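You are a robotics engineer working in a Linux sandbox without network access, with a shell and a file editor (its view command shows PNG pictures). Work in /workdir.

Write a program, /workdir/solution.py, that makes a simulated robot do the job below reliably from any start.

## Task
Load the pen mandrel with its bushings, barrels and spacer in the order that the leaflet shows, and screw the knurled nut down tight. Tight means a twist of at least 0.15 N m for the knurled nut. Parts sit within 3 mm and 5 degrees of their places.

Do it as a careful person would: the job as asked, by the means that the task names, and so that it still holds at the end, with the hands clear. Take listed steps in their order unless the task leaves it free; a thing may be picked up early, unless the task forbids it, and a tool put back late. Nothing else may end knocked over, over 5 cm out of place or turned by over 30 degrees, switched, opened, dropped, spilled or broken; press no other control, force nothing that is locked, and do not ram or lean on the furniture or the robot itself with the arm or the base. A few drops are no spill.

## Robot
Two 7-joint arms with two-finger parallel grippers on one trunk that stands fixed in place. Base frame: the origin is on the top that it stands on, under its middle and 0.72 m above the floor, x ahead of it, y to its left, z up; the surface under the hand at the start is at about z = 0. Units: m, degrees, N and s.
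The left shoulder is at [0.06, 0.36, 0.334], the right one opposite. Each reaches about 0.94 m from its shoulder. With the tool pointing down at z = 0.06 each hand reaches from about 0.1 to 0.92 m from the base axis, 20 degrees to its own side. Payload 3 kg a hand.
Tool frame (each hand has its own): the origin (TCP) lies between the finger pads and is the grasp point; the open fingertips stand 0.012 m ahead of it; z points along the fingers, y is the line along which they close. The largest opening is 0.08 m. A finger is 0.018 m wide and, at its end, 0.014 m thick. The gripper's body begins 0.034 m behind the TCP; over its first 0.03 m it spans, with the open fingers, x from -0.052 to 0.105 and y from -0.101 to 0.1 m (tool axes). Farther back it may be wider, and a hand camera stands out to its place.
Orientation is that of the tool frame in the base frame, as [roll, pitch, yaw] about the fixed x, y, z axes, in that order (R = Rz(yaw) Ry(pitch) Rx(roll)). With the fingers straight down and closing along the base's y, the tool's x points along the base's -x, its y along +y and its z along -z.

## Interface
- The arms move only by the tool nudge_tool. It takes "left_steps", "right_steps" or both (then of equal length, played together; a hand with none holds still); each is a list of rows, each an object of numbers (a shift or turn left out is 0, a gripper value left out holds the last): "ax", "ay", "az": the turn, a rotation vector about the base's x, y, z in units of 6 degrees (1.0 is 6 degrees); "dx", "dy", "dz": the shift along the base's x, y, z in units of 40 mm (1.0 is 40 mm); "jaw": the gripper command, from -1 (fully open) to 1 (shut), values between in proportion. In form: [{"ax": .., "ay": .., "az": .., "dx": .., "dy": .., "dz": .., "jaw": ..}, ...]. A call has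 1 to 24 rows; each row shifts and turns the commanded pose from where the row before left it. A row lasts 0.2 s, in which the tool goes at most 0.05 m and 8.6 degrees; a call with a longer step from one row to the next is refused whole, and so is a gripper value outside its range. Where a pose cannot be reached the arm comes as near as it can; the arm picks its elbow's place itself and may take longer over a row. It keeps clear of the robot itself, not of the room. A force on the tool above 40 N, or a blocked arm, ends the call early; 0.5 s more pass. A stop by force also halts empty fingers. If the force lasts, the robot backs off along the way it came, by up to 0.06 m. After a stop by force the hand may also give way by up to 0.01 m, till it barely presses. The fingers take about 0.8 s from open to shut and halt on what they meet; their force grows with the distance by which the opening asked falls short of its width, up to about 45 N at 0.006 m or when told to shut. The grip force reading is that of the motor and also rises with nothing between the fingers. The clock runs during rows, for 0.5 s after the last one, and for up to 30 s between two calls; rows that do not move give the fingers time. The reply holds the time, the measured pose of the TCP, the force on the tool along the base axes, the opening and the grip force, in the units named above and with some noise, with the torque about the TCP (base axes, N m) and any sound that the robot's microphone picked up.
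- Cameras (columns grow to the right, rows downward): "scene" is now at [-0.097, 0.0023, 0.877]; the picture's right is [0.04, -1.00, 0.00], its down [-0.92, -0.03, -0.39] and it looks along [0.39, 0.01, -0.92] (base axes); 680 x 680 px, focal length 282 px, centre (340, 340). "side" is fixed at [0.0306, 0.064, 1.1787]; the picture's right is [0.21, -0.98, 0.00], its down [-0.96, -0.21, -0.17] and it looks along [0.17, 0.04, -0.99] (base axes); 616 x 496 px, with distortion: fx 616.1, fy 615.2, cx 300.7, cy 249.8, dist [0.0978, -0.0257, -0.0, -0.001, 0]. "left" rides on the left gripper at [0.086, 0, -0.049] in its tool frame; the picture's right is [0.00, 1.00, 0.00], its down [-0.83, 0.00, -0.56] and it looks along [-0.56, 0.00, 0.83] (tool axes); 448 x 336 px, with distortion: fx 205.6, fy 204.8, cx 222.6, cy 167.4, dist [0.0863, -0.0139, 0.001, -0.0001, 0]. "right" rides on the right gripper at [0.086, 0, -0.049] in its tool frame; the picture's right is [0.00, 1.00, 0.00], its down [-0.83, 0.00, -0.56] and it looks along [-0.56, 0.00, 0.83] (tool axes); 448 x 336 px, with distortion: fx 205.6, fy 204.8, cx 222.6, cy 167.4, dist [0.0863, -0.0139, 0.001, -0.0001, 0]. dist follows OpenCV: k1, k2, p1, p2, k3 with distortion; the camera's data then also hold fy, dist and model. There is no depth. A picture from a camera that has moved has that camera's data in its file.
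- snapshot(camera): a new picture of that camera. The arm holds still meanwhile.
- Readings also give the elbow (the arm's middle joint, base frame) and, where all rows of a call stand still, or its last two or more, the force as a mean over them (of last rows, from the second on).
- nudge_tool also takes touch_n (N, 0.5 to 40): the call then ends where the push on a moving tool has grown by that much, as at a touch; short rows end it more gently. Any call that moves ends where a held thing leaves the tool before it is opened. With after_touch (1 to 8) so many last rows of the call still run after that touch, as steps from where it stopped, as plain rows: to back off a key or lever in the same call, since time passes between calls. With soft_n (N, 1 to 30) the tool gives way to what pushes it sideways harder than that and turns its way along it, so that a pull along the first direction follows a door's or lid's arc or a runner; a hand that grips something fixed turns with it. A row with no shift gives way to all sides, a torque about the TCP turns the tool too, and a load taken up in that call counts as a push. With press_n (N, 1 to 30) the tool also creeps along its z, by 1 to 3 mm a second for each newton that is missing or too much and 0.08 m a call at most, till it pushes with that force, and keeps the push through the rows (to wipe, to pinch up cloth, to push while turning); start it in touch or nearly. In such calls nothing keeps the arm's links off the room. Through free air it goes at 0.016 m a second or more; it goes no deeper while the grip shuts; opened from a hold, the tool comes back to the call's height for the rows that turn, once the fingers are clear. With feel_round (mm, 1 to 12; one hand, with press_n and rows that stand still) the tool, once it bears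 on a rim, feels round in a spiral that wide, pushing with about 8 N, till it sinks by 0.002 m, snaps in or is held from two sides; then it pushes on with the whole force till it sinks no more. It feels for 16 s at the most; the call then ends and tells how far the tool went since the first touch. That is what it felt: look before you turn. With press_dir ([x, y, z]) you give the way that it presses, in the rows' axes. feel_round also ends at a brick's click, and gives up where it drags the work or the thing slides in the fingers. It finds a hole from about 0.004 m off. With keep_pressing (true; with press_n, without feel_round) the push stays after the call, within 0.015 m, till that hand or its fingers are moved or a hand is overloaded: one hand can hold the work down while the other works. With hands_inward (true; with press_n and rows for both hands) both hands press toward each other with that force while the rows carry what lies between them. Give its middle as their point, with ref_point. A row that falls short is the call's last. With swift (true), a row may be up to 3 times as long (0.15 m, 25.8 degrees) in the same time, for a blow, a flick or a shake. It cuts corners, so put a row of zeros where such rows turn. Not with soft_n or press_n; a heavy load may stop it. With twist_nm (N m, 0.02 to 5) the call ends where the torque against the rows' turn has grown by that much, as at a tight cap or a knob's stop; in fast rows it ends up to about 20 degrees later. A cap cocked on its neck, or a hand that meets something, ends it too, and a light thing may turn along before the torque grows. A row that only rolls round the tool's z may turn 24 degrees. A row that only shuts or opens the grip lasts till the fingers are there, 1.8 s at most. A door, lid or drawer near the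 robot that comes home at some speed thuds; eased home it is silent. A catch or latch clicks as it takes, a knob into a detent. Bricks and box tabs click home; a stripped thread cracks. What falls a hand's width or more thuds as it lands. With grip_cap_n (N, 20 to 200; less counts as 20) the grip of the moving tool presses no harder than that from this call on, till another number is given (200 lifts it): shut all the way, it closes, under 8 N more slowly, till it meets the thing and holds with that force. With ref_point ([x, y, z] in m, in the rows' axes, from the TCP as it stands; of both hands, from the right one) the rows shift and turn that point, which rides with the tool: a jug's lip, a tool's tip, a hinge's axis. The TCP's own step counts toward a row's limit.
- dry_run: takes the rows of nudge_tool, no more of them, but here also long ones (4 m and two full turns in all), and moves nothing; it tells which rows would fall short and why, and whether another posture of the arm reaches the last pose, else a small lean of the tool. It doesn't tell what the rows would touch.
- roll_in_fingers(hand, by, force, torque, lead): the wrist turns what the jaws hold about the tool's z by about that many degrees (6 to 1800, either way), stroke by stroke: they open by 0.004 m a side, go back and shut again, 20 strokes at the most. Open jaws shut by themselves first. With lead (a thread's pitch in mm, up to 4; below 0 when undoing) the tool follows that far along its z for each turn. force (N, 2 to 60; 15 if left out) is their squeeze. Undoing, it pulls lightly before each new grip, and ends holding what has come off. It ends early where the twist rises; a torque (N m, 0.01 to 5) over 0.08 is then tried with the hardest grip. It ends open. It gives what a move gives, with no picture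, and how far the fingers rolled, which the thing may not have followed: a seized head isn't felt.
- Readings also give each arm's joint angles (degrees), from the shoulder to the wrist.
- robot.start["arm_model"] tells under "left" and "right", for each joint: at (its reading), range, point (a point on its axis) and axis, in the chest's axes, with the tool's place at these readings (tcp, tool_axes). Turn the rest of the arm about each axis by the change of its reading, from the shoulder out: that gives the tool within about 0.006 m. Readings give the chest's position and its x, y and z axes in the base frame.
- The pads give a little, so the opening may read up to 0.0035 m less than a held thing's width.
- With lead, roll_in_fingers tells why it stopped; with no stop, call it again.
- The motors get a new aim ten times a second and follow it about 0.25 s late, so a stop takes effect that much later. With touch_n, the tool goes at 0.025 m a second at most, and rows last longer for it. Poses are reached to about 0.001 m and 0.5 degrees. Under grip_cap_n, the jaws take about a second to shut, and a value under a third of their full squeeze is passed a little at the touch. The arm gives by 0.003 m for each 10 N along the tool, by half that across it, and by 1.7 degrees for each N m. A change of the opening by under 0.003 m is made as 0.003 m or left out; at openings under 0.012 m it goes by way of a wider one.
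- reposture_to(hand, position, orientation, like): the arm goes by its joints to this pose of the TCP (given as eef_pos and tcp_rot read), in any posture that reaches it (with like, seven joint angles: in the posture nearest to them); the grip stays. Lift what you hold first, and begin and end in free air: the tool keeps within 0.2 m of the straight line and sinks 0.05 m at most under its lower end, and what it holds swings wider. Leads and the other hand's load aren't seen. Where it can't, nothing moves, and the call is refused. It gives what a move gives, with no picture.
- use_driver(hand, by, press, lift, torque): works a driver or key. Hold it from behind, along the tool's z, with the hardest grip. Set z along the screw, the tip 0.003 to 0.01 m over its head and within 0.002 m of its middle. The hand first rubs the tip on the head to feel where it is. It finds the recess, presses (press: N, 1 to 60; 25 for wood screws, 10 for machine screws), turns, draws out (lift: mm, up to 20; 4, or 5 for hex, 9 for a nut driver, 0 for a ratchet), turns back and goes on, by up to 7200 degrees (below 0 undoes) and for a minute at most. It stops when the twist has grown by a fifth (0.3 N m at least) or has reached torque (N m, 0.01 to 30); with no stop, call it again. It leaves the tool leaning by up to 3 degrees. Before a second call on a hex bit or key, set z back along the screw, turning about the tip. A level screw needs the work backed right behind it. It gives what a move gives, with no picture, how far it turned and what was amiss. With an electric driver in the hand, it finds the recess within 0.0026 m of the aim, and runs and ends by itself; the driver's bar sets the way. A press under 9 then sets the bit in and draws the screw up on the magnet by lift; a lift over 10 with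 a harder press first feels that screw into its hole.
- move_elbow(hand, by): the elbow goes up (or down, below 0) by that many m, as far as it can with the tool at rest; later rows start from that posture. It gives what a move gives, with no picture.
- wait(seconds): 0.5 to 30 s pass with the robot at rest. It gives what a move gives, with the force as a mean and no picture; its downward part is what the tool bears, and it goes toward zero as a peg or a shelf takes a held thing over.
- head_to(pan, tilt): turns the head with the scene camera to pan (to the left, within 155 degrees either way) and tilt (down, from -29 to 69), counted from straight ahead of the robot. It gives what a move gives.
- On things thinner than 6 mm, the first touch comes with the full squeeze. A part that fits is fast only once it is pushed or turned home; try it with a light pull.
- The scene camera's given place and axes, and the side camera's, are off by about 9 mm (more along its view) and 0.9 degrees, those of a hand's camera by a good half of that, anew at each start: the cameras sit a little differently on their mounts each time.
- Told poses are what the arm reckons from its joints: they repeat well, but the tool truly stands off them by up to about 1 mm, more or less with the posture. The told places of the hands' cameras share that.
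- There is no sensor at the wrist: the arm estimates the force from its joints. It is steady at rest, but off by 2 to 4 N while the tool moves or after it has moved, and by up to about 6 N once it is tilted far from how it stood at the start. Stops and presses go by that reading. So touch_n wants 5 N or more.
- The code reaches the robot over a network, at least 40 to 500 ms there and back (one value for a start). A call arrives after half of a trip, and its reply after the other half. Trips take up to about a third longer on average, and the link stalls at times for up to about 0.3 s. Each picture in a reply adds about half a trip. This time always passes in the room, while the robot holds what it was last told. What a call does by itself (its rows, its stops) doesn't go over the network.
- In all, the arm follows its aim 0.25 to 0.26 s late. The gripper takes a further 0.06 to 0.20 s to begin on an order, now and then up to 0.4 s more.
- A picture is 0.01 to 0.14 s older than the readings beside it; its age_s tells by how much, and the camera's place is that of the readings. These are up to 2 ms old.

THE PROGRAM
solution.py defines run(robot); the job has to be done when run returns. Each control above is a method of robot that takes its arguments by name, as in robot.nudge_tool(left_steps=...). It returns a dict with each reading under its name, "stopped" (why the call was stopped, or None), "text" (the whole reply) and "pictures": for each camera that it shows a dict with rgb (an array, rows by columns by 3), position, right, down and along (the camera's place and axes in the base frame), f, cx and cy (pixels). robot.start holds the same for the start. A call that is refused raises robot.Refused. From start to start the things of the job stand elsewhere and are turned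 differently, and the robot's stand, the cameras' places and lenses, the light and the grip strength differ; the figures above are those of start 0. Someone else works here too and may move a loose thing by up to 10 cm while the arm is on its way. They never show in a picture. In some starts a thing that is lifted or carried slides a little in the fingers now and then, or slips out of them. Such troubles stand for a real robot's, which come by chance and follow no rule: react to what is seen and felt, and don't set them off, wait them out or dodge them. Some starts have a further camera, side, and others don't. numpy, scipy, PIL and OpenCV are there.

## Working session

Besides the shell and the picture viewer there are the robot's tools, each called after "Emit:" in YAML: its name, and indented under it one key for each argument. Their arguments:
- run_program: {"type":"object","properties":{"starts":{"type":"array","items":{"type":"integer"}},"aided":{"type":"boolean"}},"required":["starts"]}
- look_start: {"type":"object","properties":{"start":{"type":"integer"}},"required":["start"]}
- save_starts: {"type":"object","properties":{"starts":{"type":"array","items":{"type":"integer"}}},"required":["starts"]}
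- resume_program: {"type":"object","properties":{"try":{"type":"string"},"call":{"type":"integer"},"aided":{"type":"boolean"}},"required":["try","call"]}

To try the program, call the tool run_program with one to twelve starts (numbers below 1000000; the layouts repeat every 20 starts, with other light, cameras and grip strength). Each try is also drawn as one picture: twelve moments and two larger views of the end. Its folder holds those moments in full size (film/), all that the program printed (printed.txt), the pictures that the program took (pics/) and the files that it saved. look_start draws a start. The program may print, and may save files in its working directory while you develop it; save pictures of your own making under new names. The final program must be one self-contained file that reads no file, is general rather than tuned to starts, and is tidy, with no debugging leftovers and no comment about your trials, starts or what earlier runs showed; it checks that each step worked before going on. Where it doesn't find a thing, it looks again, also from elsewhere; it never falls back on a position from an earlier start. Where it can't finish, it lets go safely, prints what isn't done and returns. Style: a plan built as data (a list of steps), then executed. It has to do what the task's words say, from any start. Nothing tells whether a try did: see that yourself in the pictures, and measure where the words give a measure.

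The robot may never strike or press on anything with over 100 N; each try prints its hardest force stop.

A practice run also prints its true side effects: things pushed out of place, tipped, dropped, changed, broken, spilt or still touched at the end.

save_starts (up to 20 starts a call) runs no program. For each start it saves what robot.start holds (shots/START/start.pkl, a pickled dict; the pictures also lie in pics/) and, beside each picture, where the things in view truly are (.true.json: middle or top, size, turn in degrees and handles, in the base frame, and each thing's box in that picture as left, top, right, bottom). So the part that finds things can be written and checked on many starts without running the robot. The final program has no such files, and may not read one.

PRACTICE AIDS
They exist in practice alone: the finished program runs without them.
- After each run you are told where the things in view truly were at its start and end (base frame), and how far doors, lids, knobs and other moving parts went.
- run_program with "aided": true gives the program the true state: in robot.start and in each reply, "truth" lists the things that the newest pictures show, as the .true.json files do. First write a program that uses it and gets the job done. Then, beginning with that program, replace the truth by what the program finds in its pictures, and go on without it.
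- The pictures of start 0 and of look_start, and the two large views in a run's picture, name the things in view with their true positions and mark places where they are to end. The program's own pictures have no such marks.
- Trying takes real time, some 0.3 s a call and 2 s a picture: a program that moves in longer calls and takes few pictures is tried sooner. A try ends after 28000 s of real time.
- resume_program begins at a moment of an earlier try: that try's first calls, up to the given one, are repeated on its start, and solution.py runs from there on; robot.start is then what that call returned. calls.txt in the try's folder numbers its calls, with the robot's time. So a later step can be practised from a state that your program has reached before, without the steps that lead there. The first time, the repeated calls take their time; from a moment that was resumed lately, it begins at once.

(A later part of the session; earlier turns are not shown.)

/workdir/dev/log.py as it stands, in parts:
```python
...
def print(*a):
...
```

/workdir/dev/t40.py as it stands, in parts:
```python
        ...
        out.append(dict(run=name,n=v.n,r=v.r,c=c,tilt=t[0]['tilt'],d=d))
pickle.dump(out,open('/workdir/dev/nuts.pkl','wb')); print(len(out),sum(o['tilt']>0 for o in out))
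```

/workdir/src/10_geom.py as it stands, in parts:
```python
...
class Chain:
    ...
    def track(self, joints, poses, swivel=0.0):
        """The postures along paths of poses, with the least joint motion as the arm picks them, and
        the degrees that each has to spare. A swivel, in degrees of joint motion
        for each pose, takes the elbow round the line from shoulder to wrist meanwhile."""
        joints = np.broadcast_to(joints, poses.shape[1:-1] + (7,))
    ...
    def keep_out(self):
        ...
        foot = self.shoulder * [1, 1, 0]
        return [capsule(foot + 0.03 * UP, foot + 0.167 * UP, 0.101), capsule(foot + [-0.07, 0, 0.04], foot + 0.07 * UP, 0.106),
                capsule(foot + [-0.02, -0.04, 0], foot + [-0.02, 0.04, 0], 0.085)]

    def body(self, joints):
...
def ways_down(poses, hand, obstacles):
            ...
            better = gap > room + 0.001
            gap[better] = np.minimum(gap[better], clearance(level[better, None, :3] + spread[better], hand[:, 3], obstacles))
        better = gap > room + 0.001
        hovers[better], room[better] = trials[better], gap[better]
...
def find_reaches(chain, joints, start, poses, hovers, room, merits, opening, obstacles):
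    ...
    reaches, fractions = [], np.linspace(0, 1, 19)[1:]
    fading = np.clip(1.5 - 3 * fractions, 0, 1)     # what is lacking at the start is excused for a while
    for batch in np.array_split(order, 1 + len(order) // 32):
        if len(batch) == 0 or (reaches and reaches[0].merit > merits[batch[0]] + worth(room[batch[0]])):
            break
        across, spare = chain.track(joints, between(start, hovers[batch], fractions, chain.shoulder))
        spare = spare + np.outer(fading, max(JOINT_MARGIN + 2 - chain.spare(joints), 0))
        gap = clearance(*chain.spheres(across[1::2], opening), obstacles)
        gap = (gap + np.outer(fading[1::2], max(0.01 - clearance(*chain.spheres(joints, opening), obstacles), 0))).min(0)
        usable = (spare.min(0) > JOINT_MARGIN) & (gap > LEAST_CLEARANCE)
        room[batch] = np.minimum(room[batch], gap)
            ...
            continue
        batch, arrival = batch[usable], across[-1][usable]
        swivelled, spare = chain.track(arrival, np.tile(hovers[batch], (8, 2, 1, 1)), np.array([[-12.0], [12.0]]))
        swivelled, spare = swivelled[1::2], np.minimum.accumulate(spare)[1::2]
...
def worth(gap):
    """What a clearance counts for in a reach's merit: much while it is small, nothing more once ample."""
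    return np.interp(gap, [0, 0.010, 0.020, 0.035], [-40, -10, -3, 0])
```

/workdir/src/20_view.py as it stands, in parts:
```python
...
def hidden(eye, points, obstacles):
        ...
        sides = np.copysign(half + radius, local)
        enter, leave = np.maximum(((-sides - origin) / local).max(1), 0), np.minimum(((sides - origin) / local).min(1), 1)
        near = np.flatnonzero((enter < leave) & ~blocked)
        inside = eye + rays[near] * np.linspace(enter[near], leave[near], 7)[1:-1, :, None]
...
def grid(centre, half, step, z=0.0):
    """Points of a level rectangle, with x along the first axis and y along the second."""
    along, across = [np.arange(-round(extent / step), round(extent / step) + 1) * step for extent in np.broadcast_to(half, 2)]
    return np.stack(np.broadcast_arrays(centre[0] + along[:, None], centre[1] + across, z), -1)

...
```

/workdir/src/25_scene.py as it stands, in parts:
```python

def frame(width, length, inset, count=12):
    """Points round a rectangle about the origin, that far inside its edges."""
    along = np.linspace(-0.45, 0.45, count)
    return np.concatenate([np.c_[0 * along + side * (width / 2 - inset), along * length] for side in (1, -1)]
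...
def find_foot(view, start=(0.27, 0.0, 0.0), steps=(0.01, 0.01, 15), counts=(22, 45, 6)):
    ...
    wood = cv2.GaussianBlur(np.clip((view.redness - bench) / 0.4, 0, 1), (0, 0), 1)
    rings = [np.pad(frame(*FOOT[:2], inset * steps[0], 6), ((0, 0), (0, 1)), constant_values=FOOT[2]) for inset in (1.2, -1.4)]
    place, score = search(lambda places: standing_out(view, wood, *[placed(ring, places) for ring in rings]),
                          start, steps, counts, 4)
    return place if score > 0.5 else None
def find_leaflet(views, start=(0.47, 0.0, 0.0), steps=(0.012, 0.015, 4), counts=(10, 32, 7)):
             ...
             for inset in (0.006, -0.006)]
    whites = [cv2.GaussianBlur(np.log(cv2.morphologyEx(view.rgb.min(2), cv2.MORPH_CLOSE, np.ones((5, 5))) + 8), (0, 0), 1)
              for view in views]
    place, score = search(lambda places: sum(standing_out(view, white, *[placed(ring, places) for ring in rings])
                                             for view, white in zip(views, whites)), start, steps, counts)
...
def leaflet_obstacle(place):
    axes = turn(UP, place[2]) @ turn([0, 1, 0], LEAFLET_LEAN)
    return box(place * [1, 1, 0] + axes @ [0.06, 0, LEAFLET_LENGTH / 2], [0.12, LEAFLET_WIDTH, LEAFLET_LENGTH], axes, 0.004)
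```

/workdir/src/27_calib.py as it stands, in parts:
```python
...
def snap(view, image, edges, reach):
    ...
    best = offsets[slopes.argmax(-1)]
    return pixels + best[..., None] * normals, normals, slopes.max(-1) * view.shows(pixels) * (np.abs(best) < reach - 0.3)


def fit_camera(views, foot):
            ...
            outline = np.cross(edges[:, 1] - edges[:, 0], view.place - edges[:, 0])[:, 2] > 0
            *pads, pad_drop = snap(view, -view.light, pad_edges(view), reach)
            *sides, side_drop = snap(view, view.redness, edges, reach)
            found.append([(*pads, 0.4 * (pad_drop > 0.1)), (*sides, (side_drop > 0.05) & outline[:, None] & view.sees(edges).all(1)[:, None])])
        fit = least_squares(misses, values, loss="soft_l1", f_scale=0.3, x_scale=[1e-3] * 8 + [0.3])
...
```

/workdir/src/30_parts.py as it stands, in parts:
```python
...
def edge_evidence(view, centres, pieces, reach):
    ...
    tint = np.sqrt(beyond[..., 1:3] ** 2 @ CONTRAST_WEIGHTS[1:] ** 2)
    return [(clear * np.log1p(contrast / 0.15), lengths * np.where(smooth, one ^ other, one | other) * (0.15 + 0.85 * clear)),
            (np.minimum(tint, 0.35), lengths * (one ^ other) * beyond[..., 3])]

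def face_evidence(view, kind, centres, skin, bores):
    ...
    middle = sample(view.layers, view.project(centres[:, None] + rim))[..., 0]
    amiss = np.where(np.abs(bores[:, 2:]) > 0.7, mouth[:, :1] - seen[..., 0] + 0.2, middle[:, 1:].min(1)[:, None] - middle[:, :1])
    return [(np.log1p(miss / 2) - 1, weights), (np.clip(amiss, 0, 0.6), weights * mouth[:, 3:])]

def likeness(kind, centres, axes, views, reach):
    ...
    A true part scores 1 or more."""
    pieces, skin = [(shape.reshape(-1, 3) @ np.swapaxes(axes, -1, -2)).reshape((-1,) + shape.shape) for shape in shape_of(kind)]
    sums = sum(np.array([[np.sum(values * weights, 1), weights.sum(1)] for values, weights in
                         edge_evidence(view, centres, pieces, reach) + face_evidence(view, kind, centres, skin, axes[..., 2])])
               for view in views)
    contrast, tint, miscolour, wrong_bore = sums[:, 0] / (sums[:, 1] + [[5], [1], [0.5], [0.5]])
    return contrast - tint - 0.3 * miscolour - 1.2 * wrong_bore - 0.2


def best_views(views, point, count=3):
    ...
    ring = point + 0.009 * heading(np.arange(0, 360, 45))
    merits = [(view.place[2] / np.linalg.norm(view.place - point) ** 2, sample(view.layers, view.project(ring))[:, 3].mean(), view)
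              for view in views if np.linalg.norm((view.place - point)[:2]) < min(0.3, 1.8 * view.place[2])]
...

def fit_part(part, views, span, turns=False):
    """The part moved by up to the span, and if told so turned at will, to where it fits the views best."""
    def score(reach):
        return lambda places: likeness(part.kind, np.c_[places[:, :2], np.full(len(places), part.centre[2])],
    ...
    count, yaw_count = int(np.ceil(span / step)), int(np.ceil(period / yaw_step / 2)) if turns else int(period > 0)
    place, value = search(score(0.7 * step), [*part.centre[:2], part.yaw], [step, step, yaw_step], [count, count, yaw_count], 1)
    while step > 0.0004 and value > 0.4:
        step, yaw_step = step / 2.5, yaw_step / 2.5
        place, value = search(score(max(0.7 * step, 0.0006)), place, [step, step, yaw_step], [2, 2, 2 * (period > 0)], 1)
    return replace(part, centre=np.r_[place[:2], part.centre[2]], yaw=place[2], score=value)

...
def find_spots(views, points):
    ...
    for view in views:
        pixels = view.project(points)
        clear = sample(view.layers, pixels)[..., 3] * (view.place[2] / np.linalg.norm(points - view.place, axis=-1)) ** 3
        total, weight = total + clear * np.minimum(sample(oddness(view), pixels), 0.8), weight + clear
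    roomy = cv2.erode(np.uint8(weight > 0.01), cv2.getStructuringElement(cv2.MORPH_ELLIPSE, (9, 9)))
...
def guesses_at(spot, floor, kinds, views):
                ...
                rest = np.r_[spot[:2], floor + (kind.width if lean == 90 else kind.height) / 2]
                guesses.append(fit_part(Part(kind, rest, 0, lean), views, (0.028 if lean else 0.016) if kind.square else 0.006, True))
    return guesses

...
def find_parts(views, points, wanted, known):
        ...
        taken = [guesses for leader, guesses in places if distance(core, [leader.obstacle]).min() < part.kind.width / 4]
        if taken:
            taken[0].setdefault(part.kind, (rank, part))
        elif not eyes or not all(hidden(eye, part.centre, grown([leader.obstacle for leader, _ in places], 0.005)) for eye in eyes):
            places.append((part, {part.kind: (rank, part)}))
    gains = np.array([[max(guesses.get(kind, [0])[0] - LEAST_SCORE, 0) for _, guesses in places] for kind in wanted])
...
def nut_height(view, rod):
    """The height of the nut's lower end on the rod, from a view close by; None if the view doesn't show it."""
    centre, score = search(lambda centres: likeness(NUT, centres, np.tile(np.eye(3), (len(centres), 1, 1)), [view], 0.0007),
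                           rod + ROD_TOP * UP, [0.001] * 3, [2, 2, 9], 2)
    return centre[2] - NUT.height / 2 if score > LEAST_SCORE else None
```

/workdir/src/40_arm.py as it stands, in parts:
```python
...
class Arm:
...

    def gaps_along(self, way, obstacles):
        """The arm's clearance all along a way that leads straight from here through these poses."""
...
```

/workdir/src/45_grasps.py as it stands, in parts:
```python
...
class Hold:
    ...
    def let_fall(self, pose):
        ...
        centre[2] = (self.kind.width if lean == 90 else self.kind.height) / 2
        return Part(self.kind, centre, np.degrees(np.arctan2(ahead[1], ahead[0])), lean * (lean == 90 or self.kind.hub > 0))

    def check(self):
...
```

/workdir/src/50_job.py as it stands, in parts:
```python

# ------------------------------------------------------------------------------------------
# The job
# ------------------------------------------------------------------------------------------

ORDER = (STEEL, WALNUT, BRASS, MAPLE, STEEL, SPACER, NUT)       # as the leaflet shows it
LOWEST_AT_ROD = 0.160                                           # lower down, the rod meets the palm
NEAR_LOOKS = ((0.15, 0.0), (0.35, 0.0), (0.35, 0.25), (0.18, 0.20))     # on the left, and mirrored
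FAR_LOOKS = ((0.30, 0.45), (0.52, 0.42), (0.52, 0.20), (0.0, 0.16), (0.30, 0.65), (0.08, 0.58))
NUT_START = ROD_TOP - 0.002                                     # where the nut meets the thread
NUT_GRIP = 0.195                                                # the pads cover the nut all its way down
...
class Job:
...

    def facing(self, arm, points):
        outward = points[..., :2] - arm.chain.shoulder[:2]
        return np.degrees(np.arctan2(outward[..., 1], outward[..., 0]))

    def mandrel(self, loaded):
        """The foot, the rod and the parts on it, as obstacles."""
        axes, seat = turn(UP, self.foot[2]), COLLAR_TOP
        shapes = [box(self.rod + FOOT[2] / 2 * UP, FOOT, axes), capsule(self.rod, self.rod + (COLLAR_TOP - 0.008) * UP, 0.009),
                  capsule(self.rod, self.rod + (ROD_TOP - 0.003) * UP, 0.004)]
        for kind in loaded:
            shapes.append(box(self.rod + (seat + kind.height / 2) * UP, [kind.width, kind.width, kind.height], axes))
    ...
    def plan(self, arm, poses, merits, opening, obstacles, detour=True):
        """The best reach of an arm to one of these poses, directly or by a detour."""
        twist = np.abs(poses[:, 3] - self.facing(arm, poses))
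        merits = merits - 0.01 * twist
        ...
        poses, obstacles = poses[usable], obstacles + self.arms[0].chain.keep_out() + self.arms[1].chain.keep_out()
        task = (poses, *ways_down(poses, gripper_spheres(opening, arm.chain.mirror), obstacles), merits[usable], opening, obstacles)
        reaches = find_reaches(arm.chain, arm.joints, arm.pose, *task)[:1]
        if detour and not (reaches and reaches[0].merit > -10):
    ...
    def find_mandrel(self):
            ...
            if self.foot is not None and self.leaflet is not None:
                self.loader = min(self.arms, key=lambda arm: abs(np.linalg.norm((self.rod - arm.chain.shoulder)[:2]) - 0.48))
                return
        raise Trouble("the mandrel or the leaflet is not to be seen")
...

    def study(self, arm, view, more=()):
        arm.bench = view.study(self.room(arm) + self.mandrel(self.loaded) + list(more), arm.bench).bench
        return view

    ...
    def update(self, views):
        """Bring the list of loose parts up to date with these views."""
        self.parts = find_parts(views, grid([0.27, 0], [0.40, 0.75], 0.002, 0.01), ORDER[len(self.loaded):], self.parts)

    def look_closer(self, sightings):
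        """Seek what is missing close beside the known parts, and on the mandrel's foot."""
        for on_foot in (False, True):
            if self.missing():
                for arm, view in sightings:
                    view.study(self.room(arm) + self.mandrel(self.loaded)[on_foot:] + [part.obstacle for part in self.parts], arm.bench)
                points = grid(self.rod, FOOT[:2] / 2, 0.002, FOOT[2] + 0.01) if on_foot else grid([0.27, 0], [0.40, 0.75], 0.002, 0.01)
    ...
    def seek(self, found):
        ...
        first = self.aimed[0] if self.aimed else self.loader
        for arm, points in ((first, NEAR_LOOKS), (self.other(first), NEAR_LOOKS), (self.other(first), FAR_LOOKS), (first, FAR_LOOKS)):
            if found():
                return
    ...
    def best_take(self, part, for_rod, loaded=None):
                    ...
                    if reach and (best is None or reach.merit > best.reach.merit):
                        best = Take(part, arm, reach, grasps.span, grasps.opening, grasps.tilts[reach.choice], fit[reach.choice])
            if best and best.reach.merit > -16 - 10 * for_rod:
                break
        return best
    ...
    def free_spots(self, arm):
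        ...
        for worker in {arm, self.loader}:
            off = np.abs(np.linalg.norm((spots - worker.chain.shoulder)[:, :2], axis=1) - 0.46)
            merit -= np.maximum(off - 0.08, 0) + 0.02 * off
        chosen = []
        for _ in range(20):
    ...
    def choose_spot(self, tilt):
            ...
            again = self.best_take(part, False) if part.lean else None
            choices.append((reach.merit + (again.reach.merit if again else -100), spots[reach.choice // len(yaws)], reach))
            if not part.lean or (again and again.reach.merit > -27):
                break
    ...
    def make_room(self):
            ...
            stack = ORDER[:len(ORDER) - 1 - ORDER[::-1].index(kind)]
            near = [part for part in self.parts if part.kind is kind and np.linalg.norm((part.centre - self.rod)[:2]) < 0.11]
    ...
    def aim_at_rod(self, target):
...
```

```bash
cd /workdir; cp -r src /tmp/src_before; cat > /tmp/e3.py <<'E'
import sys; sys.path.insert(0,'/workdir/dev')
from ed import *
sub('g','''        return [capsule(foot + 0.03 * UP, foot + 0.167 * UP, 0.101), capsule(foot + [-0.07, 0, 0.04], foot + 0.07 * UP, 0.106),
''','''        return [capsule(foot + 0.03 * UP, foot + 0.167 * UP, 0.101),
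                capsule(foot + [-0.07, 0, 0.04], foot + 0.07 * UP, 0.106),
''')
sub('g','''            gap[better] = np.minimum(gap[better], clearance(level[better, None, :3] + spread[better], hand[:, 3], obstacles))
''','''            centres = level[better, None, :3] + spread[better]
            gap[better] = np.minimum(gap[better], clearance(centres, hand[:, 3], obstacles))
''')
sub('g','''    fading = np.clip(1.5 - 3 * fractions, 0, 1)     # what is lacking at the start is excused for a while
''','''    fading = np.clip(1.5 - 3 * fractions, 0, 1)     # what is lacking at the start is excused for a while
    spare_lacking = max(JOINT_MARGIN + 2 - chain.spare(joints), 0)
    gap_lacking = max(0.01 - clearance(*chain.spheres(joints, opening), obstacles), 0)
''')
sub('g','''        spare = spare + np.outer(fading, max(JOINT_MARGIN + 2 - chain.spare(joints), 0))
''','''        spare = spare + np.outer(fading, spare_lacking)
''')
sub('g','''        gap = (gap + np.outer(fading[1::2], max(0.01 - clearance(*chain.spheres(joints, opening), obstacles), 0))).min(0)
''','''        gap = (gap + np.outer(fading[1::2], gap_lacking)).min(0)
''')
sub('g','''        batch, arrival = batch[usable], across[-1][usable]
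''','''
        # Each arrival is tried as it is and with the elbow swivelled by four amounts either way.
        batch, arrival = batch[usable], across[-1][usable]
''')
sub('g','''    return np.interp(gap, [0, 0.010, 0.020, 0.035], [-40, -10, -3, 0])

''','''    return np.interp(gap, [0, 0.010, 0.020, 0.035], [-40, -10, -3, 0])
''')
sub('g','''        """The postures along paths of poses, with the least joint motion as the arm picks them, and
        the degrees that each has to spare. A swivel, in degrees of joint motion
        for each pose, takes the elbow round the line from shoulder to wrist meanwhile."""''','''        """The postures along paths of poses, with the least joint motion as the arm picks them, and the
        degrees that each has to spare. A swivel, in degrees of joint motion for each pose, takes the elbow
        round the line from shoulder to wrist meanwhile."""''')
sub('v','''        enter, leave = np.maximum(((-sides - origin) / local).max(1), 0), np.minimum(((sides - origin) / local).min(1), 1)
''','''        enter = np.maximum(((-sides - origin) / local).max(1), 0)
        leave = np.minimum(((sides - origin) / local).min(1), 1)
''')
sub('v','''    along, across = [np.arange(-round(extent / step), round(extent / step) + 1) * step for extent in np.broadcast_to(half, 2)]
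''','''    counts = [round(extent / step) for extent in np.broadcast_to(half, 2)]
    along, across = [np.arange(-count, count + 1) * step for count in counts]
''')
sub('s','''

def frame(width''','''

# ------------------------------------------------------------------------------------------
# Finding the mandrel and the leaflet
# ------------------------------------------------------------------------------------------

def frame(width''')
sub('s','''    rings = [np.pad(frame(*FOOT[:2], inset * steps[0], 6), ((0, 0), (0, 1)), constant_values=FOOT[2]) for inset in (1.2, -1.4)]
''','''    rings = [np.pad(frame(*FOOT[:2], inset * steps[0], 6), ((0, 0), (0, 1)), constant_values=FOOT[2])
             for inset in (1.2, -1.4)]
''')
sub('s','''    whites = [cv2.GaussianBlur(np.log(cv2.morphologyEx(view.rgb.min(2), cv2.MORPH_CLOSE, np.ones((5, 5))) + 8), (0, 0), 1)
              for view in views]
''','''    unprinted = [cv2.morphologyEx(view.rgb.min(2), cv2.MORPH_CLOSE, np.ones((5, 5))) for view in views]
    whites = [cv2.GaussianBlur(np.log(image + 8), (0, 0), 1) for image in unprinted]
''')
sub('s','''    return box(place * [1, 1, 0] + axes @ [0.06, 0, LEAFLET_LENGTH / 2], [0.12, LEAFLET_WIDTH, LEAFLET_LENGTH], axes, 0.004)
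''','''    centre = place * [1, 1, 0] + axes @ [0.06, 0, LEAFLET_LENGTH / 2]
    return box(centre, [0.12, LEAFLET_WIDTH, LEAFLET_LENGTH], axes, 0.004)
''')
sub('c','''    return pixels + best[..., None] * normals, normals, slopes.max(-1) * view.shows(pixels) * (np.abs(best) < reach - 0.3)
''','''    drop = slopes.max(-1) * view.shows(pixels) * (np.abs(best) < reach - 0.3)
    return pixels + best[..., None] * normals, normals, drop
''')
sub('c','''            *pads, pad_drop = snap''','''            outline &= view.sees(edges).all(1)
            *pads, pad_drop = snap''')
sub('c','''(*sides, (side_drop > 0.05) & outline[:, None] & view.sees(edges).all(1)[:, None])])''','''(*sides, (side_drop > 0.05) & outline[:, None])])''')
sub('p','''    return [(clear * np.log1p(contrast / 0.15), lengths * np.where(smooth, one ^ other, one | other) * (0.15 + 0.85 * clear)),
''','''    showing = np.where(smooth, one ^ other, one | other)    # a round side's edges show only in the outline
    return [(clear * np.log1p(contrast / 0.15), lengths * showing * (0.15 + 0.85 * clear)),
''')
sub('p','''    amiss = np.where(np.abs(bores[:, 2:]) > 0.7, mouth[:, :1] - seen[..., 0] + 0.2, middle[:, 1:].min(1)[:, None] - middle[:, :1])
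''','''    no_bore, false_bore = mouth[:, :1] - seen[..., 0] + 0.2, middle[:, 1:].min(1)[:, None] - middle[:, :1]
    amiss = np.where(np.abs(bores[:, 2:]) > 0.7, no_bore, false_bore)
''')
cut('p','''    pieces, skin = [(shape.reshape''','''    contrast, tint, miscolour''','''    pieces, skin = [(shape.reshape(-1, 3) @ np.swapaxes(axes, -1, -2)).reshape((-1,) + shape.shape)
                    for shape in shape_of(kind)]
    sums = 0
    for view in views:
        evidence = edge_evidence(view, centres, pieces, reach) + face_evidence(view, kind, centres, skin, axes[..., 2])
        sums = sums + np.array([[np.sum(values * weights, 1), weights.sum(1)] for values, weights in evidence])
''')
cut('p','''    merits = [(view.place[2] / np''','''

def fit_part''','''    merits = []
    for view in views:
        if np.linalg.norm((view.place - point)[:2]) < min(0.3, 1.8 * view.place[2]):
            clear = sample(view.layers, view.project(ring))[:, 3].mean()
            merits += [(clear * view.place[2] / np.linalg.norm(view.place - point) ** 2, view)] if clear > 0.7 else []
    return [view for _, view in sorted(merits, key=lambda entry: -entry[0])][:count]
''')
sub('p','''    place, value = search(score(0.7 * step), [*part.centre[:2], part.yaw], [step, step, yaw_step], [count, count, yaw_count], 1)
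''','''    place = [*part.centre[:2], part.yaw]
    place, value = search(score(0.7 * step), place, [step, step, yaw_step], [count, count, yaw_count], 1)
''')
sub('p','''        place, value = search(score(max(0.7 * step, 0.0006)), place, [step, step, yaw_step], [2, 2, 2 * (period > 0)], 1)
''','''        reach = max(0.7 * step, 0.0006)
        place, value = search(score(reach), place, [step, step, yaw_step], [2, 2, 2 * (period > 0)], 1)
''')
sub('p','''        pixels = view.project(points)
        clear = sample(view.layers, pixels)[..., 3] * (view.place[2] / np.linalg.norm(points - view.place, axis=-1)) ** 3
''','''        pixels, steepness = view.project(points), view.place[2] / np.linalg.norm(points - view.place, axis=-1)
        clear = sample(view.layers, pixels)[..., 3] * steepness ** 3
''')
sub('p','''                guesses.append(fit_part(Part(kind, rest, 0, lean), views, (0.028 if lean else 0.016) if kind.square else 0.006, True))
''','''                span = (0.028 if lean else 0.016) if kind.square else 0.006
                guesses.append(fit_part(Part(kind, rest, 0, lean), views, span, turns=True))
''')
sub('p','''        if taken:
            taken[0].setdefault(part.kind, (rank, part))
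        elif not eyes or not all(hidden(eye, part.centre, grown([leader.obstacle for leader, _ in places], 0.005)) for eye in eyes):
''','''        leaders = grown([leader.obstacle for leader, _ in places], 0.005)
        if taken:
            taken[0].setdefault(part.kind, (rank, part))
        elif not eyes or not all(hidden(eye, part.centre, leaders) for eye in eyes):
''')
cut('p','''    centre, score = search(lambda centres''','''    return centre[2]''','''    def score(centres):
        return likeness(NUT, centres, np.tile(np.eye(3), (len(centres), 1, 1)), [view], 0.0007)

    centre, value = search(score, rod + ROD_TOP * UP, [0.001] * 3, [2, 2, 9], 2)
''')
sub('p','''NUT.height / 2 if score > LEAST_SCORE''','''NUT.height / 2 if value > LEAST_SCORE''')
sub('a','''        for _ in range(3):
            if not self.link.call("nudge_tool", **{f"{self.side}_steps": [{"jaw": float(1 - opening / 0.04)}]})["stopped"]:
''','''        rows = [{"jaw": float(1 - opening / 0.04)}]
        for _ in range(3):
            if not self.link.call("nudge_tool", **{f"{self.side}_steps": rows})["stopped"]:
''')
sub('r','''        return Part(self.kind, centre, np.degrees(np.arctan2(ahead[1], ahead[0])), lean * (lean == 90 or self.kind.hub > 0))
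''','''        yaw = np.degrees(np.arctan2(ahead[1], ahead[0]))
        return Part(self.kind, centre, yaw, lean if lean == 90 or self.kind.hub else 0)
''')
sub('j','''        shapes = [box(self.rod + FOOT[2] / 2 * UP, FOOT, axes), capsule(self.rod, self.rod + (COLLAR_TOP - 0.008) * UP, 0.009),
''','''        shapes = [box(self.rod + FOOT[2] / 2 * UP, FOOT, axes),
                  capsule(self.rod, self.rod + (COLLAR_TOP - 0.008) * UP, 0.009),
''')
sub('j','''        task = (poses, *ways_down(poses, gripper_spheres(opening, arm.chain.mirror), obstacles), merits[usable], opening, obstacles)
''','''        hovers, room = ways_down(poses, gripper_spheres(opening, arm.chain.mirror), obstacles)
        task = poses, hovers, room, merits[usable], opening, obstacles
''')
sub('j','''                self.loader = min(self.arms, key=lambda arm: abs(np.linalg.norm((self.rod - arm.chain.shoulder)[:2]) - 0.48))
''','''                self.loader = min(self.arms, key=lambda arm: arm.strain(self.rod))
''')
sub('a','''    def gaps_along(''','''    def facing(self, points):
        """The heading from the shoulder to these points."""
        outward = points[..., :2] - self.chain.shoulder[:2]
        return np.degrees(np.arctan2(outward[..., 1], outward[..., 0]))

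    def strain(self, points):
        """How far these points lie off the distance from the shoulder at which the arm works best."""
        return np.abs(np.linalg.norm(points[..., :2] - self.chain.shoulder[:2], axis=-1) - 0.47)

    def gaps_along(''')
sub('j','''    def facing(self, arm, points):
        outward = points[..., :2] - arm.chain.shoulder[:2]
        return np.degrees(np.arctan2(outward[..., 1], outward[..., 0]))

''','')
s=open('/workdir/src/50_job.py').read().replace('self.facing(arm, ','arm.facing('); open('/workdir/src/50_job.py','w').write(s)
sub('j','''            off = np.abs(np.linalg.norm((spots - worker.chain.shoulder)[:, :2], axis=1) - 0.46)
            merit -= np.maximum(off - 0.08, 0) + 0.02 * off
''','''            merit -= np.maximum(worker.strain(spots) - 0.08, 0) + 0.02 * worker.strain(spots)
''')
sub('j','''        self.parts = find_parts(views, grid([0.27, 0], [0.40, 0.75], 0.002, 0.01), ORDER[len(self.loaded):], self.parts)
''','''        self.parts = find_parts(views, BENCH_GRID, ORDER[len(self.loaded):], self.parts)
''')
sub('j','''NUT_START = ROD_TOP''','''BENCH_GRID = grid([0.27, 0], [0.40, 0.75], 0.002, 0.01)         # where parts are sought
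NUT_START = ROD_TOP''')
cut('j','''        for on_foot in (False, True):''','''        for arm, view in sightings:
            self.study''','''        mandrel, foot_grid = self.mandrel(self.loaded), grid(self.rod, FOOT[:2] / 2, 0.002, FOOT[2] + 0.01)
        for points, masked in ((BENCH_GRID, mandrel), (foot_grid, mandrel[1:])):
            if self.missing():
                for arm, view in sightings:
                    view.study(self.room(arm) + masked + [part.obstacle for part in self.parts], arm.bench)
                self.parts += find_parts([view for _, view in sightings], points, self.missing(), [])
''')
sub('j','''    def study(self, arm, view, more=()):
        arm.bench = view.study(self.room(arm) + self.mandrel(self.loaded) + list(more), arm.bench).bench
''','''    def study(self, arm, view):
        arm.bench = view.study(self.room(arm) + self.mandrel(self.loaded), arm.bench).bench
''')
sub('j','''        for arm, points in ((first, NEAR_LOOKS), (self.other(first), NEAR_LOOKS), (self.other(first), FAR_LOOKS), (first, FAR_LOOKS)):
''','''        second = self.other(first)
        for arm, points in ((first, NEAR_LOOKS), (second, NEAR_LOOKS), (second, FAR_LOOKS), (first, FAR_LOOKS)):
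''')
sub('j','''                        best = Take(part, arm, reach, grasps.span, grasps.opening, grasps.tilts[reach.choice], fit[reach.choice])
''','''                        best = Take(part, arm, reach, grasps.span, grasps.opening,
                                    grasps.tilts[reach.choice], fit[reach.choice])
''')
sub('j','''            choices.append((reach.merit + (again.reach.merit if again else -100), spots[reach.choice // len(yaws)], reach))
''','''            merit = reach.merit + (again.reach.merit if again else -100)
            choices.append((merit, spots[reach.choice // len(yaws)], reach))
''')
sub('j','''            near = [part for part in self.parts if part.kind is kind and np.linalg.norm((part.centre - self.rod)[:2]) < 0.11]
''','''            near = [part for part in self.parts
                    if part.kind is kind and np.linalg.norm((part.centre - self.rod)[:2]) < 0.11]
''')
sub('j','''        """Bring the held part's lower end just over the rod's top, always from above, which takes up the joints' play."""''','''        """Bring the held part's lower end just over the rod's top; coming from above takes up the joints' play."""''')
E
python /tmp/e3.py; dev/mk.sh; awk 'length>120{print FILENAME":"FNR": "$0}' src/*.py; grep -n "facing\b" dev/*.py | grep "job.facing" | cut -d: -f1 | uniq; python - <<'E'
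import numpy as np
for xy in [(.25,.15),(.2,.1),(.2,0),(.2,-.05)]:
    print(xy,[round(abs(np.hypot(xy[0]-.06,xy[1]-s)-c),3) for c in(.48,.47) for s in (.36,-.36)])
E
```

```text
dev/probe2.py
dev/probe4.py
dev/probe5.py
dev/t26.py
(0.25, 0.15) [np.float64(0.197), np.float64(0.064), np.float64(0.187), np.float64(0.074)]
(0.2, 0.1) [np.float64(0.185), np.float64(0.001), np.float64(0.175), np.float64(0.011)]
(0.2, 0) [np.float64(0.094), np.float64(0.094), np.float64(0.084), np.float64(0.084)]
(0.2, -0.05) [np.float64(0.047), np.float64(0.14), np.float64(0.037), np.float64(0.13)]
```

```bash
cd /workdir; (timeout 500 python dev/reg.py 039_start42 039_start65 2>&1 | tail -20) & (timeout 500 python dev/t11.py 3 2>&1 | tail -3; cat > /tmp/q.py <<'E'
import sys; sys.path.insert(0,'/workdir/dev')
from sim import *
st,A=load_run('039_start42'); job,_,_=job_at('039_start42',60)
V=[v for v in A if v.who=='calibrate' and v.side=='right']; print(len(V),fit_camera(V,job.foot),A[-1].r['mount'])
v=A[-1].study([],None); print(nut_height(v,job.rod))
print(find_leaflet(V,job.leaflet,(0.006, 0.008, 2), (8, 13, 5)),job.leaflet)
arm={a.side:a for a in job.arms}; job.views=[(arm[v.side],v) for v in A if v.n<62]
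for a in job.arms: a.bench=None
job.update([job.study(a,v) for a,v in job.views]); job.parts.pop(); job.look_closer(job.views); print(job.missing(),[(p.kind.name,p.centre) for p in job.parts])
E
timeout 300 python /tmp/q.py); wait
```

```text
3 right | steel:r-2/t0/g30 walnu:r-13/t50/g16 brass:r-3/t20/g30 maple:r-18/t-30/g9 steel:r-3/t20/g34 space:r-5/t-20/g26 knurl:*l-29/t-25/g10 ->[ 0.35 -0.1 ](4) knurl:r0/t0/g40 32s
4 (array([ 0.   ,  0.006,  0.004, -0.001,  0.002, -0.004]), array([0.25 , 0.151, 0.297])) [ 0.     0.006  0.004 -0.001  0.003 -0.005]
0.17859999999999998
[0.476 0.076 4.16 ] [0.475 0.075 3.68 ]
[] [('steel bushing', array([0.319, 0.097, 0.007])), ('long walnut barrel', array([ 0.142, -0.104,  0.026])), ('brass bushing', array([0.348, 0.16 , 0.008])), ('steel bushing', array([0.405, 0.048, 0.007])), ('spacer', array([ 0.262, -0.018,  0.006])), ('knurled nut', array([0.195, 0.066, 0.007])), ('short maple barrel', array([0.197, 0.158, 0.04 ]))]
039_start42 83 MISS steel b [319  96   7] l0
039_start42 112 FALSE spacer [260 -19   8] l90 s0.99
039_start42 134 FALSE long wa [446 -63  10] l90 s1.28
039_start42 140 FALSE brass b [ 501 -456    8] l90 s0.83
039_start42 180 FALSE long wa [351 -43  26] l0 s1.29 FALSE brass b [349 157   6] l0 s1.90 FALSE short m [186 115  20] l0 s1.54 FALSE steel b [319  97   7] l0 s1.42 FALSE spacer [262 -19   6] l0 s1.30 FALSE knurled [195  66   7] l0 s1.87
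039_start42 233 MISS steel b [319  96   7] l0
039_start65 72 FALSE spacer [ 142 -132    6] l0 s1.26
good miss false [71  2 10]
```

```bash
cd /workdir; dev/mk.sh dev/log.py
```

```text
(no output)
```

Emit:
run_program:
  starts: [61,66,67,68,73,75,76,77,78,79,85,89]
  aided: true

```text
start 61: the program ran to its end; ended at 975 s after 393 calls; force stops 0; side effects: none; picture: runs/042_start61/film.png
truly, at the start (base frame, m): steel bushing middle [0.221, 0.095, 0.007], turned 120.0 degrees; long walnut barrel middle [0.252, -0.184, 0.027], turned -16.0 degrees; brass bushing middle [0.207, -0.113, 0.006], turned -118.0 degrees; short maple barrel middle [0.149, 0.195, 0.021], turned 140.0 degrees; steel bushing middle [0.322, -0.18, 0.007], turned -118.0 degrees; mandrel spacer middle [0.144, -0.18, 0.006], turned 37.0 degrees; knurled nut middle [0.305, -0.219, 0.007], turned 180.0 degrees; pen mandrel leaflet middle [0.571, -0.113, 0.133], turned -91.0 degrees
truly, at the end (base frame, m): steel bushing middle [0.2, 0.0, 0.041], turned 126.0 degrees; long walnut barrel middle [0.2, 0.0, 0.074], turned -89.0 degrees; brass bushing middle [0.2, 0.0, 0.107], turned 160.0 degrees; short maple barrel middle [0.2, 0.0, 0.133], turned 89.0 degrees; steel bushing middle [0.2, 0.0, 0.161], turned -99.0 degrees; mandrel spacer middle [0.2, 0.0, 0.174], turned -58.0 degrees; knurled nut middle [0.2, 0.0, 0.187], turned -121.0 degrees; ash turning square middle [0.605, -0.22, 0.62], turned -85.0 degrees
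The mandrel is loaded and the nut is tight.

start 66: the program ran to its end; ended at 840 s after 413 calls; force stops 0; side effects: none; picture: runs/042_start66/film.png
truly, at the start (base frame, m): steel bushing middle [0.172, 0.079, 0.007], turned -114.0 degrees; long walnut barrel middle [0.2, 0.026, 0.027], turned 169.0 degrees; brass bushing middle [0.122, 0.177, 0.006], turned -31.0 degrees; short maple barrel middle [0.173, 0.164, 0.021], turned 83.0 degrees; steel bushing middle [0.104, 0.101, 0.007], turned 57.0 degrees; mandrel spacer middle [0.239, 0.061, 0.006], turned 82.0 degrees; knurled nut middle [0.338, 0.077, 0.007], turned 54.0 degrees; oak turning square middle [0.655, 0.1, 0.62], turned -91.0 degrees; ash turning square middle [0.655, -0.07, 0.62], turned -85.0 degrees; cherry turning square middle [0.655, 0.18, 0.62], turned -94.0 degrees; pen mandrel leaflet middle [0.546, 0.158, 0.133], turned -75.0 degrees
truly, at the end (base frame, m): steel bushing middle [0.25, 0.15, 0.041], turned -129.0 degrees; long walnut barrel middle [0.25, 0.15, 0.074], turned 179.0 degrees; brass bushing middle [0.25, 0.15, 0.107], turned -81.0 degrees; short maple barrel middle [0.25, 0.15, 0.133], turned 89.0 degrees; steel bushing middle [0.25, 0.15, 0.161], turned -100.0 degrees; mandrel spacer middle [0.25, 0.15, 0.174], turned 65.0 degrees; knurled nut middle [0.25, 0.15, 0.187], turned -94.0 degrees
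The mandrel is loaded and the nut is tight.

start 67: the program ran to its end; ended at 1025 s after 481 calls; force stops 0; side effects: none; picture: runs/042_start67/film.png
truly, at the start (base frame, m): steel bushing middle [0.374, 0.218, 0.007], turned -140.0 degrees; long walnut barrel middle [0.23, 0.013, 0.027], turned -115.0 degrees; brass bushing middle [0.364, 0.334, 0.006], turned 136.0 degrees; short maple barrel middle [0.271, 0.347, 0.021], turned 56.0 degrees; steel bushing middle [0.26, -0.162, 0.007], turned 63.0 degrees; mandrel spacer middle [0.156, 0.151, 0.006], turned -21.0 degrees; knurled nut middle [0.362, 0.118, 0.007], turned 58.0 degrees; cedar turning square middle [0.655, 0.01, 0.62], turned -88.0 degrees; ash turning square middle [0.655, -0.07, 0.62], turned -85.0 degrees; oak turning square middle [0.655, 0.1, 0.62], turned -91.0 degrees; cherry turning square middle [0.655, 0.18, 0.62], turned -94.0 degrees; pen mandrel leaflet middle [0.551, 0.236, 0.133], turned -88.0 degrees
truly, at the end (base frame, m): steel bushing middle [0.25, 0.15, 0.161], turned -131.0 degrees; long walnut barrel middle [0.25, 0.15, 0.075], turned -92.0 degrees; brass bushing middle [0.25, 0.15, 0.107], turned 79.0 degrees; short maple barrel middle [0.25, 0.15, 0.133], turned 88.0 degrees; steel bushing middle [0.25, 0.15, 0.041], turned 55.0 degrees; mandrel spacer middle [0.25, 0.15, 0.174], turned -66.0 degrees; knurled nut middle [0.25, 0.15, 0.187], turned 70.0 degrees; pen mandrel leaflet middle [0.551, 0.236, 0.133], turned -88.0 degrees
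The mandrel is loaded and the nut is tight.

start 68: the program ran to its end; ended at 759 s after 375 calls; force stops 0; side effects: none; picture: runs/042_start68/film.png
truly, at the start (base frame, m): steel bushing middle [0.24, 0.238, 0.007], turned -8.0 degrees; long walnut barrel middle [0.175, 0.027, 0.027], turned 55.0 degrees; brass bushing middle [0.178, 0.145, 0.006], turned 95.0 degrees; short maple barrel middle [0.345, 0.174, 0.021], turned 128.0 degrees; steel bushing middle [0.402, 0.042, 0.007], turned 54.0 degrees; mandrel spacer middle [0.189, -0.042, 0.006], turned -72.0 degrees; knurled nut middle [0.351, -0.004, 0.007], turned 142.0 degrees; pen mandrel leaflet middle [0.554, 0.062, 0.133], turned -86.0 degrees; cedar turning square middle [0.655, 0.01, 0.62], turned -88.0 degrees; oak turning square middle [0.655, 0.1, 0.62], turned -91.0 degrees; ash turning square middle [0.655, -0.07, 0.62], turned -85.0 degrees; cherry turning square middle [0.655, 0.18, 0.62], turned -94.0 degrees
truly, at the end (base frame, m): steel bushing middle [0.25, 0.15, 0.161], turned -144.0 degrees; long walnut barrel middle [0.25, 0.15, 0.075], turned -1.0 degrees; brass bushing middle [0.25, 0.15, 0.107], turned 139.0 degrees; short maple barrel middle [0.25, 0.15, 0.133], turned 88.0 degrees; steel bushing middle [0.25, 0.15, 0.041], turned 96.0 degrees; mandrel spacer middle [0.25, 0.15, 0.174], turned -40.0 degrees; knurled nut middle [0.25, 0.15, 0.187], turned -37.0 degrees
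The mandrel is loaded and the nut is tight.

start 73: the program ran to its end; ended at 804 s after 390 calls; force stops 0; side effects: none; picture: runs/042_start73/film.png
truly, at the start (base frame, m): steel bushing middle [0.262, 0.457, 0.007], turned 135.0 degrees; long walnut barrel middle [0.423, 0.139, 0.027], turned 69.0 degrees; brass bushing middle [0.298, 0.234, 0.006], turned 34.0 degrees; short maple barrel middle [0.336, 0.155, 0.021], turned -145.0 degrees; steel bushing middle [0.253, 0.029, 0.007], turned 59.0 degrees; mandrel spacer middle [0.158, 0.008, 0.006], turned -165.0 degrees; knurled nut middle [0.157, 0.119, 0.007], turned 16.0 degrees; cherry turning square middle [0.655, 0.18, 0.62], turned -94.0 degrees; ash turning square middle [0.655, -0.07, 0.62], turned -85.0 degrees; pen mandrel leaflet middle [0.611, 0.08, 0.133], turned -93.0 degrees
truly, at the end (base frame, m): steel bushing middle [0.25, 0.15, 0.161], turned -163.0 degrees; long walnut barrel middle [0.25, 0.15, 0.075], turned 86.0 degrees; brass bushing middle [0.25, 0.15, 0.107], turned 30.0 degrees; short maple barrel middle [0.25, 0.15, 0.133], turned 88.0 degrees; steel bushing middle [0.25, 0.15, 0.041], turned 52.0 degrees; mandrel spacer middle [0.25, 0.15, 0.174], turned 81.0 degrees; knurled nut middle [0.25, 0.15, 0.187], turned 81.0 degrees
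The mandrel is loaded and the nut is tight.

start 75: the program ran to its end; ended at 1008 s after 499 calls; force stops 0; side effects: none; picture: runs/042_start75/film.png
truly, at the start (base frame, m): steel bushing middle [0.238, -0.156, 0.007], turned -74.0 degrees; long walnut barrel middle [0.232, -0.212, 0.027], turned 143.0 degrees; brass bushing middle [0.264, 0.018, 0.006], turned -20.0 degrees; short maple barrel middle [0.196, 0.113, 0.021], turned -102.0 degrees; steel bushing middle [0.17, 0.063, 0.007], turned -162.0 degrees; mandrel spacer middle [0.293, -0.167, 0.006], turned 166.0 degrees; knurled nut middle [0.325, -0.302, 0.007], turned -72.0 degrees; ash turning square middle [0.605, -0.27, 0.62], turned -85.0 degrees; cherry turning square middle [0.605, -0.02, 0.62], turned -94.0 degrees; cedar turning square middle [0.605, -0.19, 0.62], turned -88.0 degrees; oak turning square middle [0.605, -0.1, 0.62], turned -91.0 degrees; pen mandrel leaflet middle [0.548, -0.023, 0.133], turned -89.0 degrees
truly, at the end (base frame, m): steel bushing middle [0.2, -0.05, 0.041], turned 4.0 degrees; long walnut barrel middle [0.2, -0.05, 0.074], turned 179.0 degrees; brass bushing middle [0.2, -0.05, 0.107], turned 66.0 degrees; short maple barrel middle [0.2, -0.05, 0.133], turned -91.0 degrees; steel bushing middle [0.2, -0.05, 0.161], turned 35.0 degrees; mandrel spacer middle [0.2, -0.05, 0.174], turned 121.0 degrees; knurled nut middle [0.2, -0.05, 0.187], turned -63.0 degrees; ash turning square middle [0.605, -0.27, 0.62], turned -85.0 degrees
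The mandrel is loaded and the nut is tight.

start 76: the program ran to its end; ended at 995 s after 481 calls; force stops 0; side effects: none; picture: runs/042_start76/film.png
truly, at the start (base frame, m): steel bushing middle [0.285, 0.24, 0.007], turned -28.0 degrees; long walnut barrel middle [0.328, 0.249, 0.027], turned -178.0 degrees; brass bushing middle [0.368, 0.076, 0.006], turned 91.0 degrees; short maple barrel middle [0.183, 0.318, 0.021], turned 178.0 degrees; steel bushing middle [0.326, 0.109, 0.007], turned -138.0 degrees; mandrel spacer middle [0.353, -0.058, 0.006], turned 88.0 degrees; knurled nut middle [0.345, 0.155, 0.007], turned -23.0 degrees; cedar turning square middle [0.655, 0.01, 0.62], turned -88.0 degrees; cherry turning square middle [0.655, 0.18, 0.62], turned -94.0 degrees; ash turning square middle [0.655, -0.07, 0.62], turned -85.0 degrees; pen mandrel leaflet middle [0.578, 0.154, 0.133], turned -94.0 degrees
truly, at the end (base frame, m): steel bushing middle [0.25, 0.15, 0.161], turned -87.0 degrees; long walnut barrel middle [0.25, 0.15, 0.075], turned -91.0 degrees; brass bushing middle [0.25, 0.15, 0.107], turned 52.0 degrees; short maple barrel middle [0.25, 0.15, 0.133], turned 87.0 degrees; steel bushing middle [0.25, 0.15, 0.041], turned -75.0 degrees; mandrel spacer middle [0.25, 0.15, 0.174], turned 110.0 degrees; knurled nut middle [0.25, 0.15, 0.187], turned 164.0 degrees
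The mandrel is loaded and the nut is tight.

start 77: the program ran to its end; ended at 886 s after 463 calls; force stops 1, the hardest at 40 N; side effects: none; picture: runs/042_start77/film.png
truly, at the start (base frame, m): steel bushing middle [0.181, 0.18, 0.007], turned 63.0 degrees; long walnut barrel middle [0.329, 0.189, 0.027], turned 33.0 degrees; brass bushing middle [0.359, 0.32, 0.006], turned 59.0 degrees; short maple barrel middle [0.275, 0.293, 0.021], turned 31.0 degrees; steel bushing middle [0.152, 0.014, 0.007], turned -136.0 degrees; mandrel spacer middle [0.303, -0.036, 0.006], turned -17.0 degrees; knurled nut middle [0.192, -0.098, 0.007], turned 90.0 degrees; cedar turning square middle [0.655, 0.01, 0.62], turned -88.0 degrees; ash turning square middle [0.655, -0.07, 0.62], turned -85.0 degrees; oak turning square middle [0.655, 0.1, 0.62], turned -91.0 degrees; cherry turning square middle [0.655, 0.18, 0.62], turned -94.0 degrees; pen mandrel leaflet middle [0.6, 0.035, 0.133], turned -96.0 degrees
truly, at the end (base frame, m): steel bushing middle [0.25, 0.15, 0.161], turned -55.0 degrees; long walnut barrel middle [0.25, 0.15, 0.075], turned -93.0 degrees; brass bushing middle [0.25, 0.15, 0.107], turned -9.0 degrees; short maple barrel middle [0.25, 0.15, 0.133], turned -93.0 degrees; steel bushing middle [0.25, 0.15, 0.041], turned 123.0 degrees; mandrel spacer middle [0.25, 0.15, 0.174], turned -5.0 degrees; knurled nut middle [0.25, 0.15, 0.187], turned -98.0 degrees
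The mandrel is loaded and the nut is tight.

start 78: the program ran to its end; ended at 1019 s after 490 calls; force stops 0; side effects: none; picture: runs/042_start78/film.png
truly, at the start (base frame, m): steel bushing middle [0.216, -0.073, 0.007], turned -168.0 degrees; long walnut barrel middle [0.198, 0.026, 0.027], turned 95.0 degrees; brass bushing middle [0.261, 0.236, 0.006], turned -3.0 degrees; short maple barrel middle [0.326, 0.358, 0.021], turned -63.0 degrees; steel bushing middle [0.305, -0.17, 0.007], turned 38.0 degrees; mandrel spacer middle [0.412, 0.157, 0.006], turned -28.0 degrees; knurled nut middle [0.274, -0.085, 0.007], turned 62.0 degrees; cherry turning square middle [0.655, 0.18, 0.62], turned -94.0 degrees; ash turning square middle [0.655, -0.07, 0.62], turned -85.0 degrees; oak turning square middle [0.655, 0.1, 0.62], turned -91.0 degrees; pen mandrel leaflet middle [0.584, 0.04, 0.133], turned -80.0 degrees; cedar turning square middle [0.655, 0.01, 0.62], turned -88.0 degrees
truly, at the end (base frame, m): steel bushing middle [0.25, 0.15, 0.161], turned -67.0 degrees; long walnut barrel middle [0.25, 0.15, 0.075], turned 87.0 degrees; brass bushing middle [0.25, 0.15, 0.107], turned 2.0 degrees; short maple barrel middle [0.25, 0.15, 0.133], turned -92.0 degrees; steel bushing middle [0.25, 0.15, 0.041], turned 79.0 degrees; mandrel spacer middle [0.25, 0.15, 0.174], turned -125.0 degrees; knurled nut middle [0.25, 0.15, 0.187], turned -136.0 degrees
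The mandrel is loaded and the nut is tight.

start 79: the program ran to its end; ended at 1144 s after 533 calls; force stops 0; side effects: none; picture: runs/042_start79/film.png
truly, at the start (base frame, m): steel bushing middle [0.233, 0.046, 0.007], turned -92.0 degrees; long walnut barrel middle [0.21, -0.152, 0.027], turned -97.0 degrees; brass bushing middle [0.347, 0.062, 0.006], turned -143.0 degrees; short maple barrel middle [0.148, 0.065, 0.021], turned 5.0 degrees; steel bushing middle [0.18, 0.228, 0.007], turned -47.0 degrees; mandrel spacer middle [0.251, -0.116, 0.006], turned 19.0 degrees; knurled nut middle [0.209, -0.068, 0.007], turned 48.0 degrees; cedar turning square middle [0.655, 0.01, 0.62], turned -88.0 degrees; oak turning square middle [0.655, 0.1, 0.62], turned -91.0 degrees; pen mandrel leaflet middle [0.584, 0.141, 0.133], turned -92.0 degrees
truly, at the end (base frame, m): steel bushing middle [0.25, 0.15, 0.161], turned -173.0 degrees; long walnut barrel middle [0.25, 0.15, 0.075], turned 174.0 degrees; brass bushing middle [0.25, 0.15, 0.107], turned -86.0 degrees; short maple barrel middle [0.25, 0.15, 0.133], turned -94.0 degrees; steel bushing middle [0.25, 0.15, 0.041], turned -86.0 degrees; mandrel spacer middle [0.25, 0.15, 0.174], turned -5.0 degrees; knurled nut middle [0.25, 0.15, 0.187], turned 176.0 degrees
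The mandrel is loaded and the nut is tight.

start 85: the program ran to its end; ended at 944 s after 438 calls; force stops 0; side effects: none; picture: runs/042_start85/film.png
truly, at the start (base frame, m): steel bushing middle [0.129, 0.038, 0.007], turned 110.0 degrees; long walnut barrel middle [0.071, -0.074, 0.027], turned -78.0 degrees; brass bushing middle [0.167, 0.192, 0.006], turned 44.0 degrees; short maple barrel middle [0.128, 0.266, 0.021], turned -136.0 degrees; steel bushing middle [0.212, -0.09, 0.007], turned -24.0 degrees; mandrel spacer middle [0.141, -0.132, 0.006], turned 166.0 degrees; knurled nut middle [0.136, -0.034, 0.007], turned 163.0 degrees; pen mandrel leaflet middle [0.53, 0.228, 0.133], turned -84.0 degrees; cherry turning square middle [0.605, 0.13, 0.62], turned -94.0 degrees; ash turning square middle [0.605, -0.12, 0.62], turned -85.0 degrees; oak turning square middle [0.605, 0.05, 0.62], turned -91.0 degrees; cedar turning square middle [0.605, -0.04, 0.62], turned -88.0 degrees
truly, at the end (base frame, m): steel bushing middle [0.2, 0.1, 0.041], turned 9.0 degrees; long walnut barrel middle [0.2, 0.1, 0.074], turned -91.0 degrees; brass bushing middle [0.2, 0.1, 0.107], turned -15.0 degrees; short maple barrel middle [0.2, 0.1, 0.133], turned -92.0 degrees; steel bushing middle [0.2, 0.1, 0.161], turned -39.0 degrees; mandrel spacer middle [0.2, 0.1, 0.174], turned 141.0 degrees; knurled nut middle [0.2, 0.1, 0.187], turned -119.0 degrees; pen mandrel leaflet middle [0.53, 0.228, 0.133], turned -84.0 degrees
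The mandrel is loaded and the nut is tight.

start 89: the program ran to its end; ended at 978 s after 441 calls; force stops 0; side effects: none; picture: runs/042_start89/film.png
truly, at the start (base frame, m): steel bushing middle [0.206, 0.038, 0.007], turned -40.0 degrees; long walnut barrel middle [0.365, 0.328, 0.027], turned 91.0 degrees; brass bushing middle [0.325, 0.151, 0.006], turned -19.0 degrees; short maple barrel middle [0.331, 0.27, 0.021], turned 58.0 degrees; steel bushing middle [0.192, 0.162, 0.007], turned 37.0 degrees; mandrel spacer middle [0.257, 0.302, 0.006], turned 121.0 degrees; knurled nut middle [0.416, 0.072, 0.007], turned -100.0 degrees; oak turning square middle [0.655, 0.1, 0.62], turned -91.0 degrees; cherry turning square middle [0.655, 0.18, 0.62], turned -94.0 degrees; pen mandrel leaflet middle [0.568, 0.199, 0.133], turned -95.0 degrees
truly, at the end (base frame, m): steel bushing middle [0.25, 0.15, 0.161], turned -29.0 degrees; long walnut barrel middle [0.25, 0.15, 0.075], turned 92.0 degrees; brass bushing middle [0.25, 0.15, 0.107], turned -2.0 degrees; short maple barrel middle [0.25, 0.15, 0.133], turned 86.0 degrees; steel bushing middle [0.25, 0.15, 0.041], turned -141.0 degrees; mandrel spacer middle [0.25, 0.15, 0.174], turned -76.0 degrees; knurled nut middle [0.25, 0.15, 0.187], turned 124.0 degrees
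The mandrel is loaded and the nut is tight.
```

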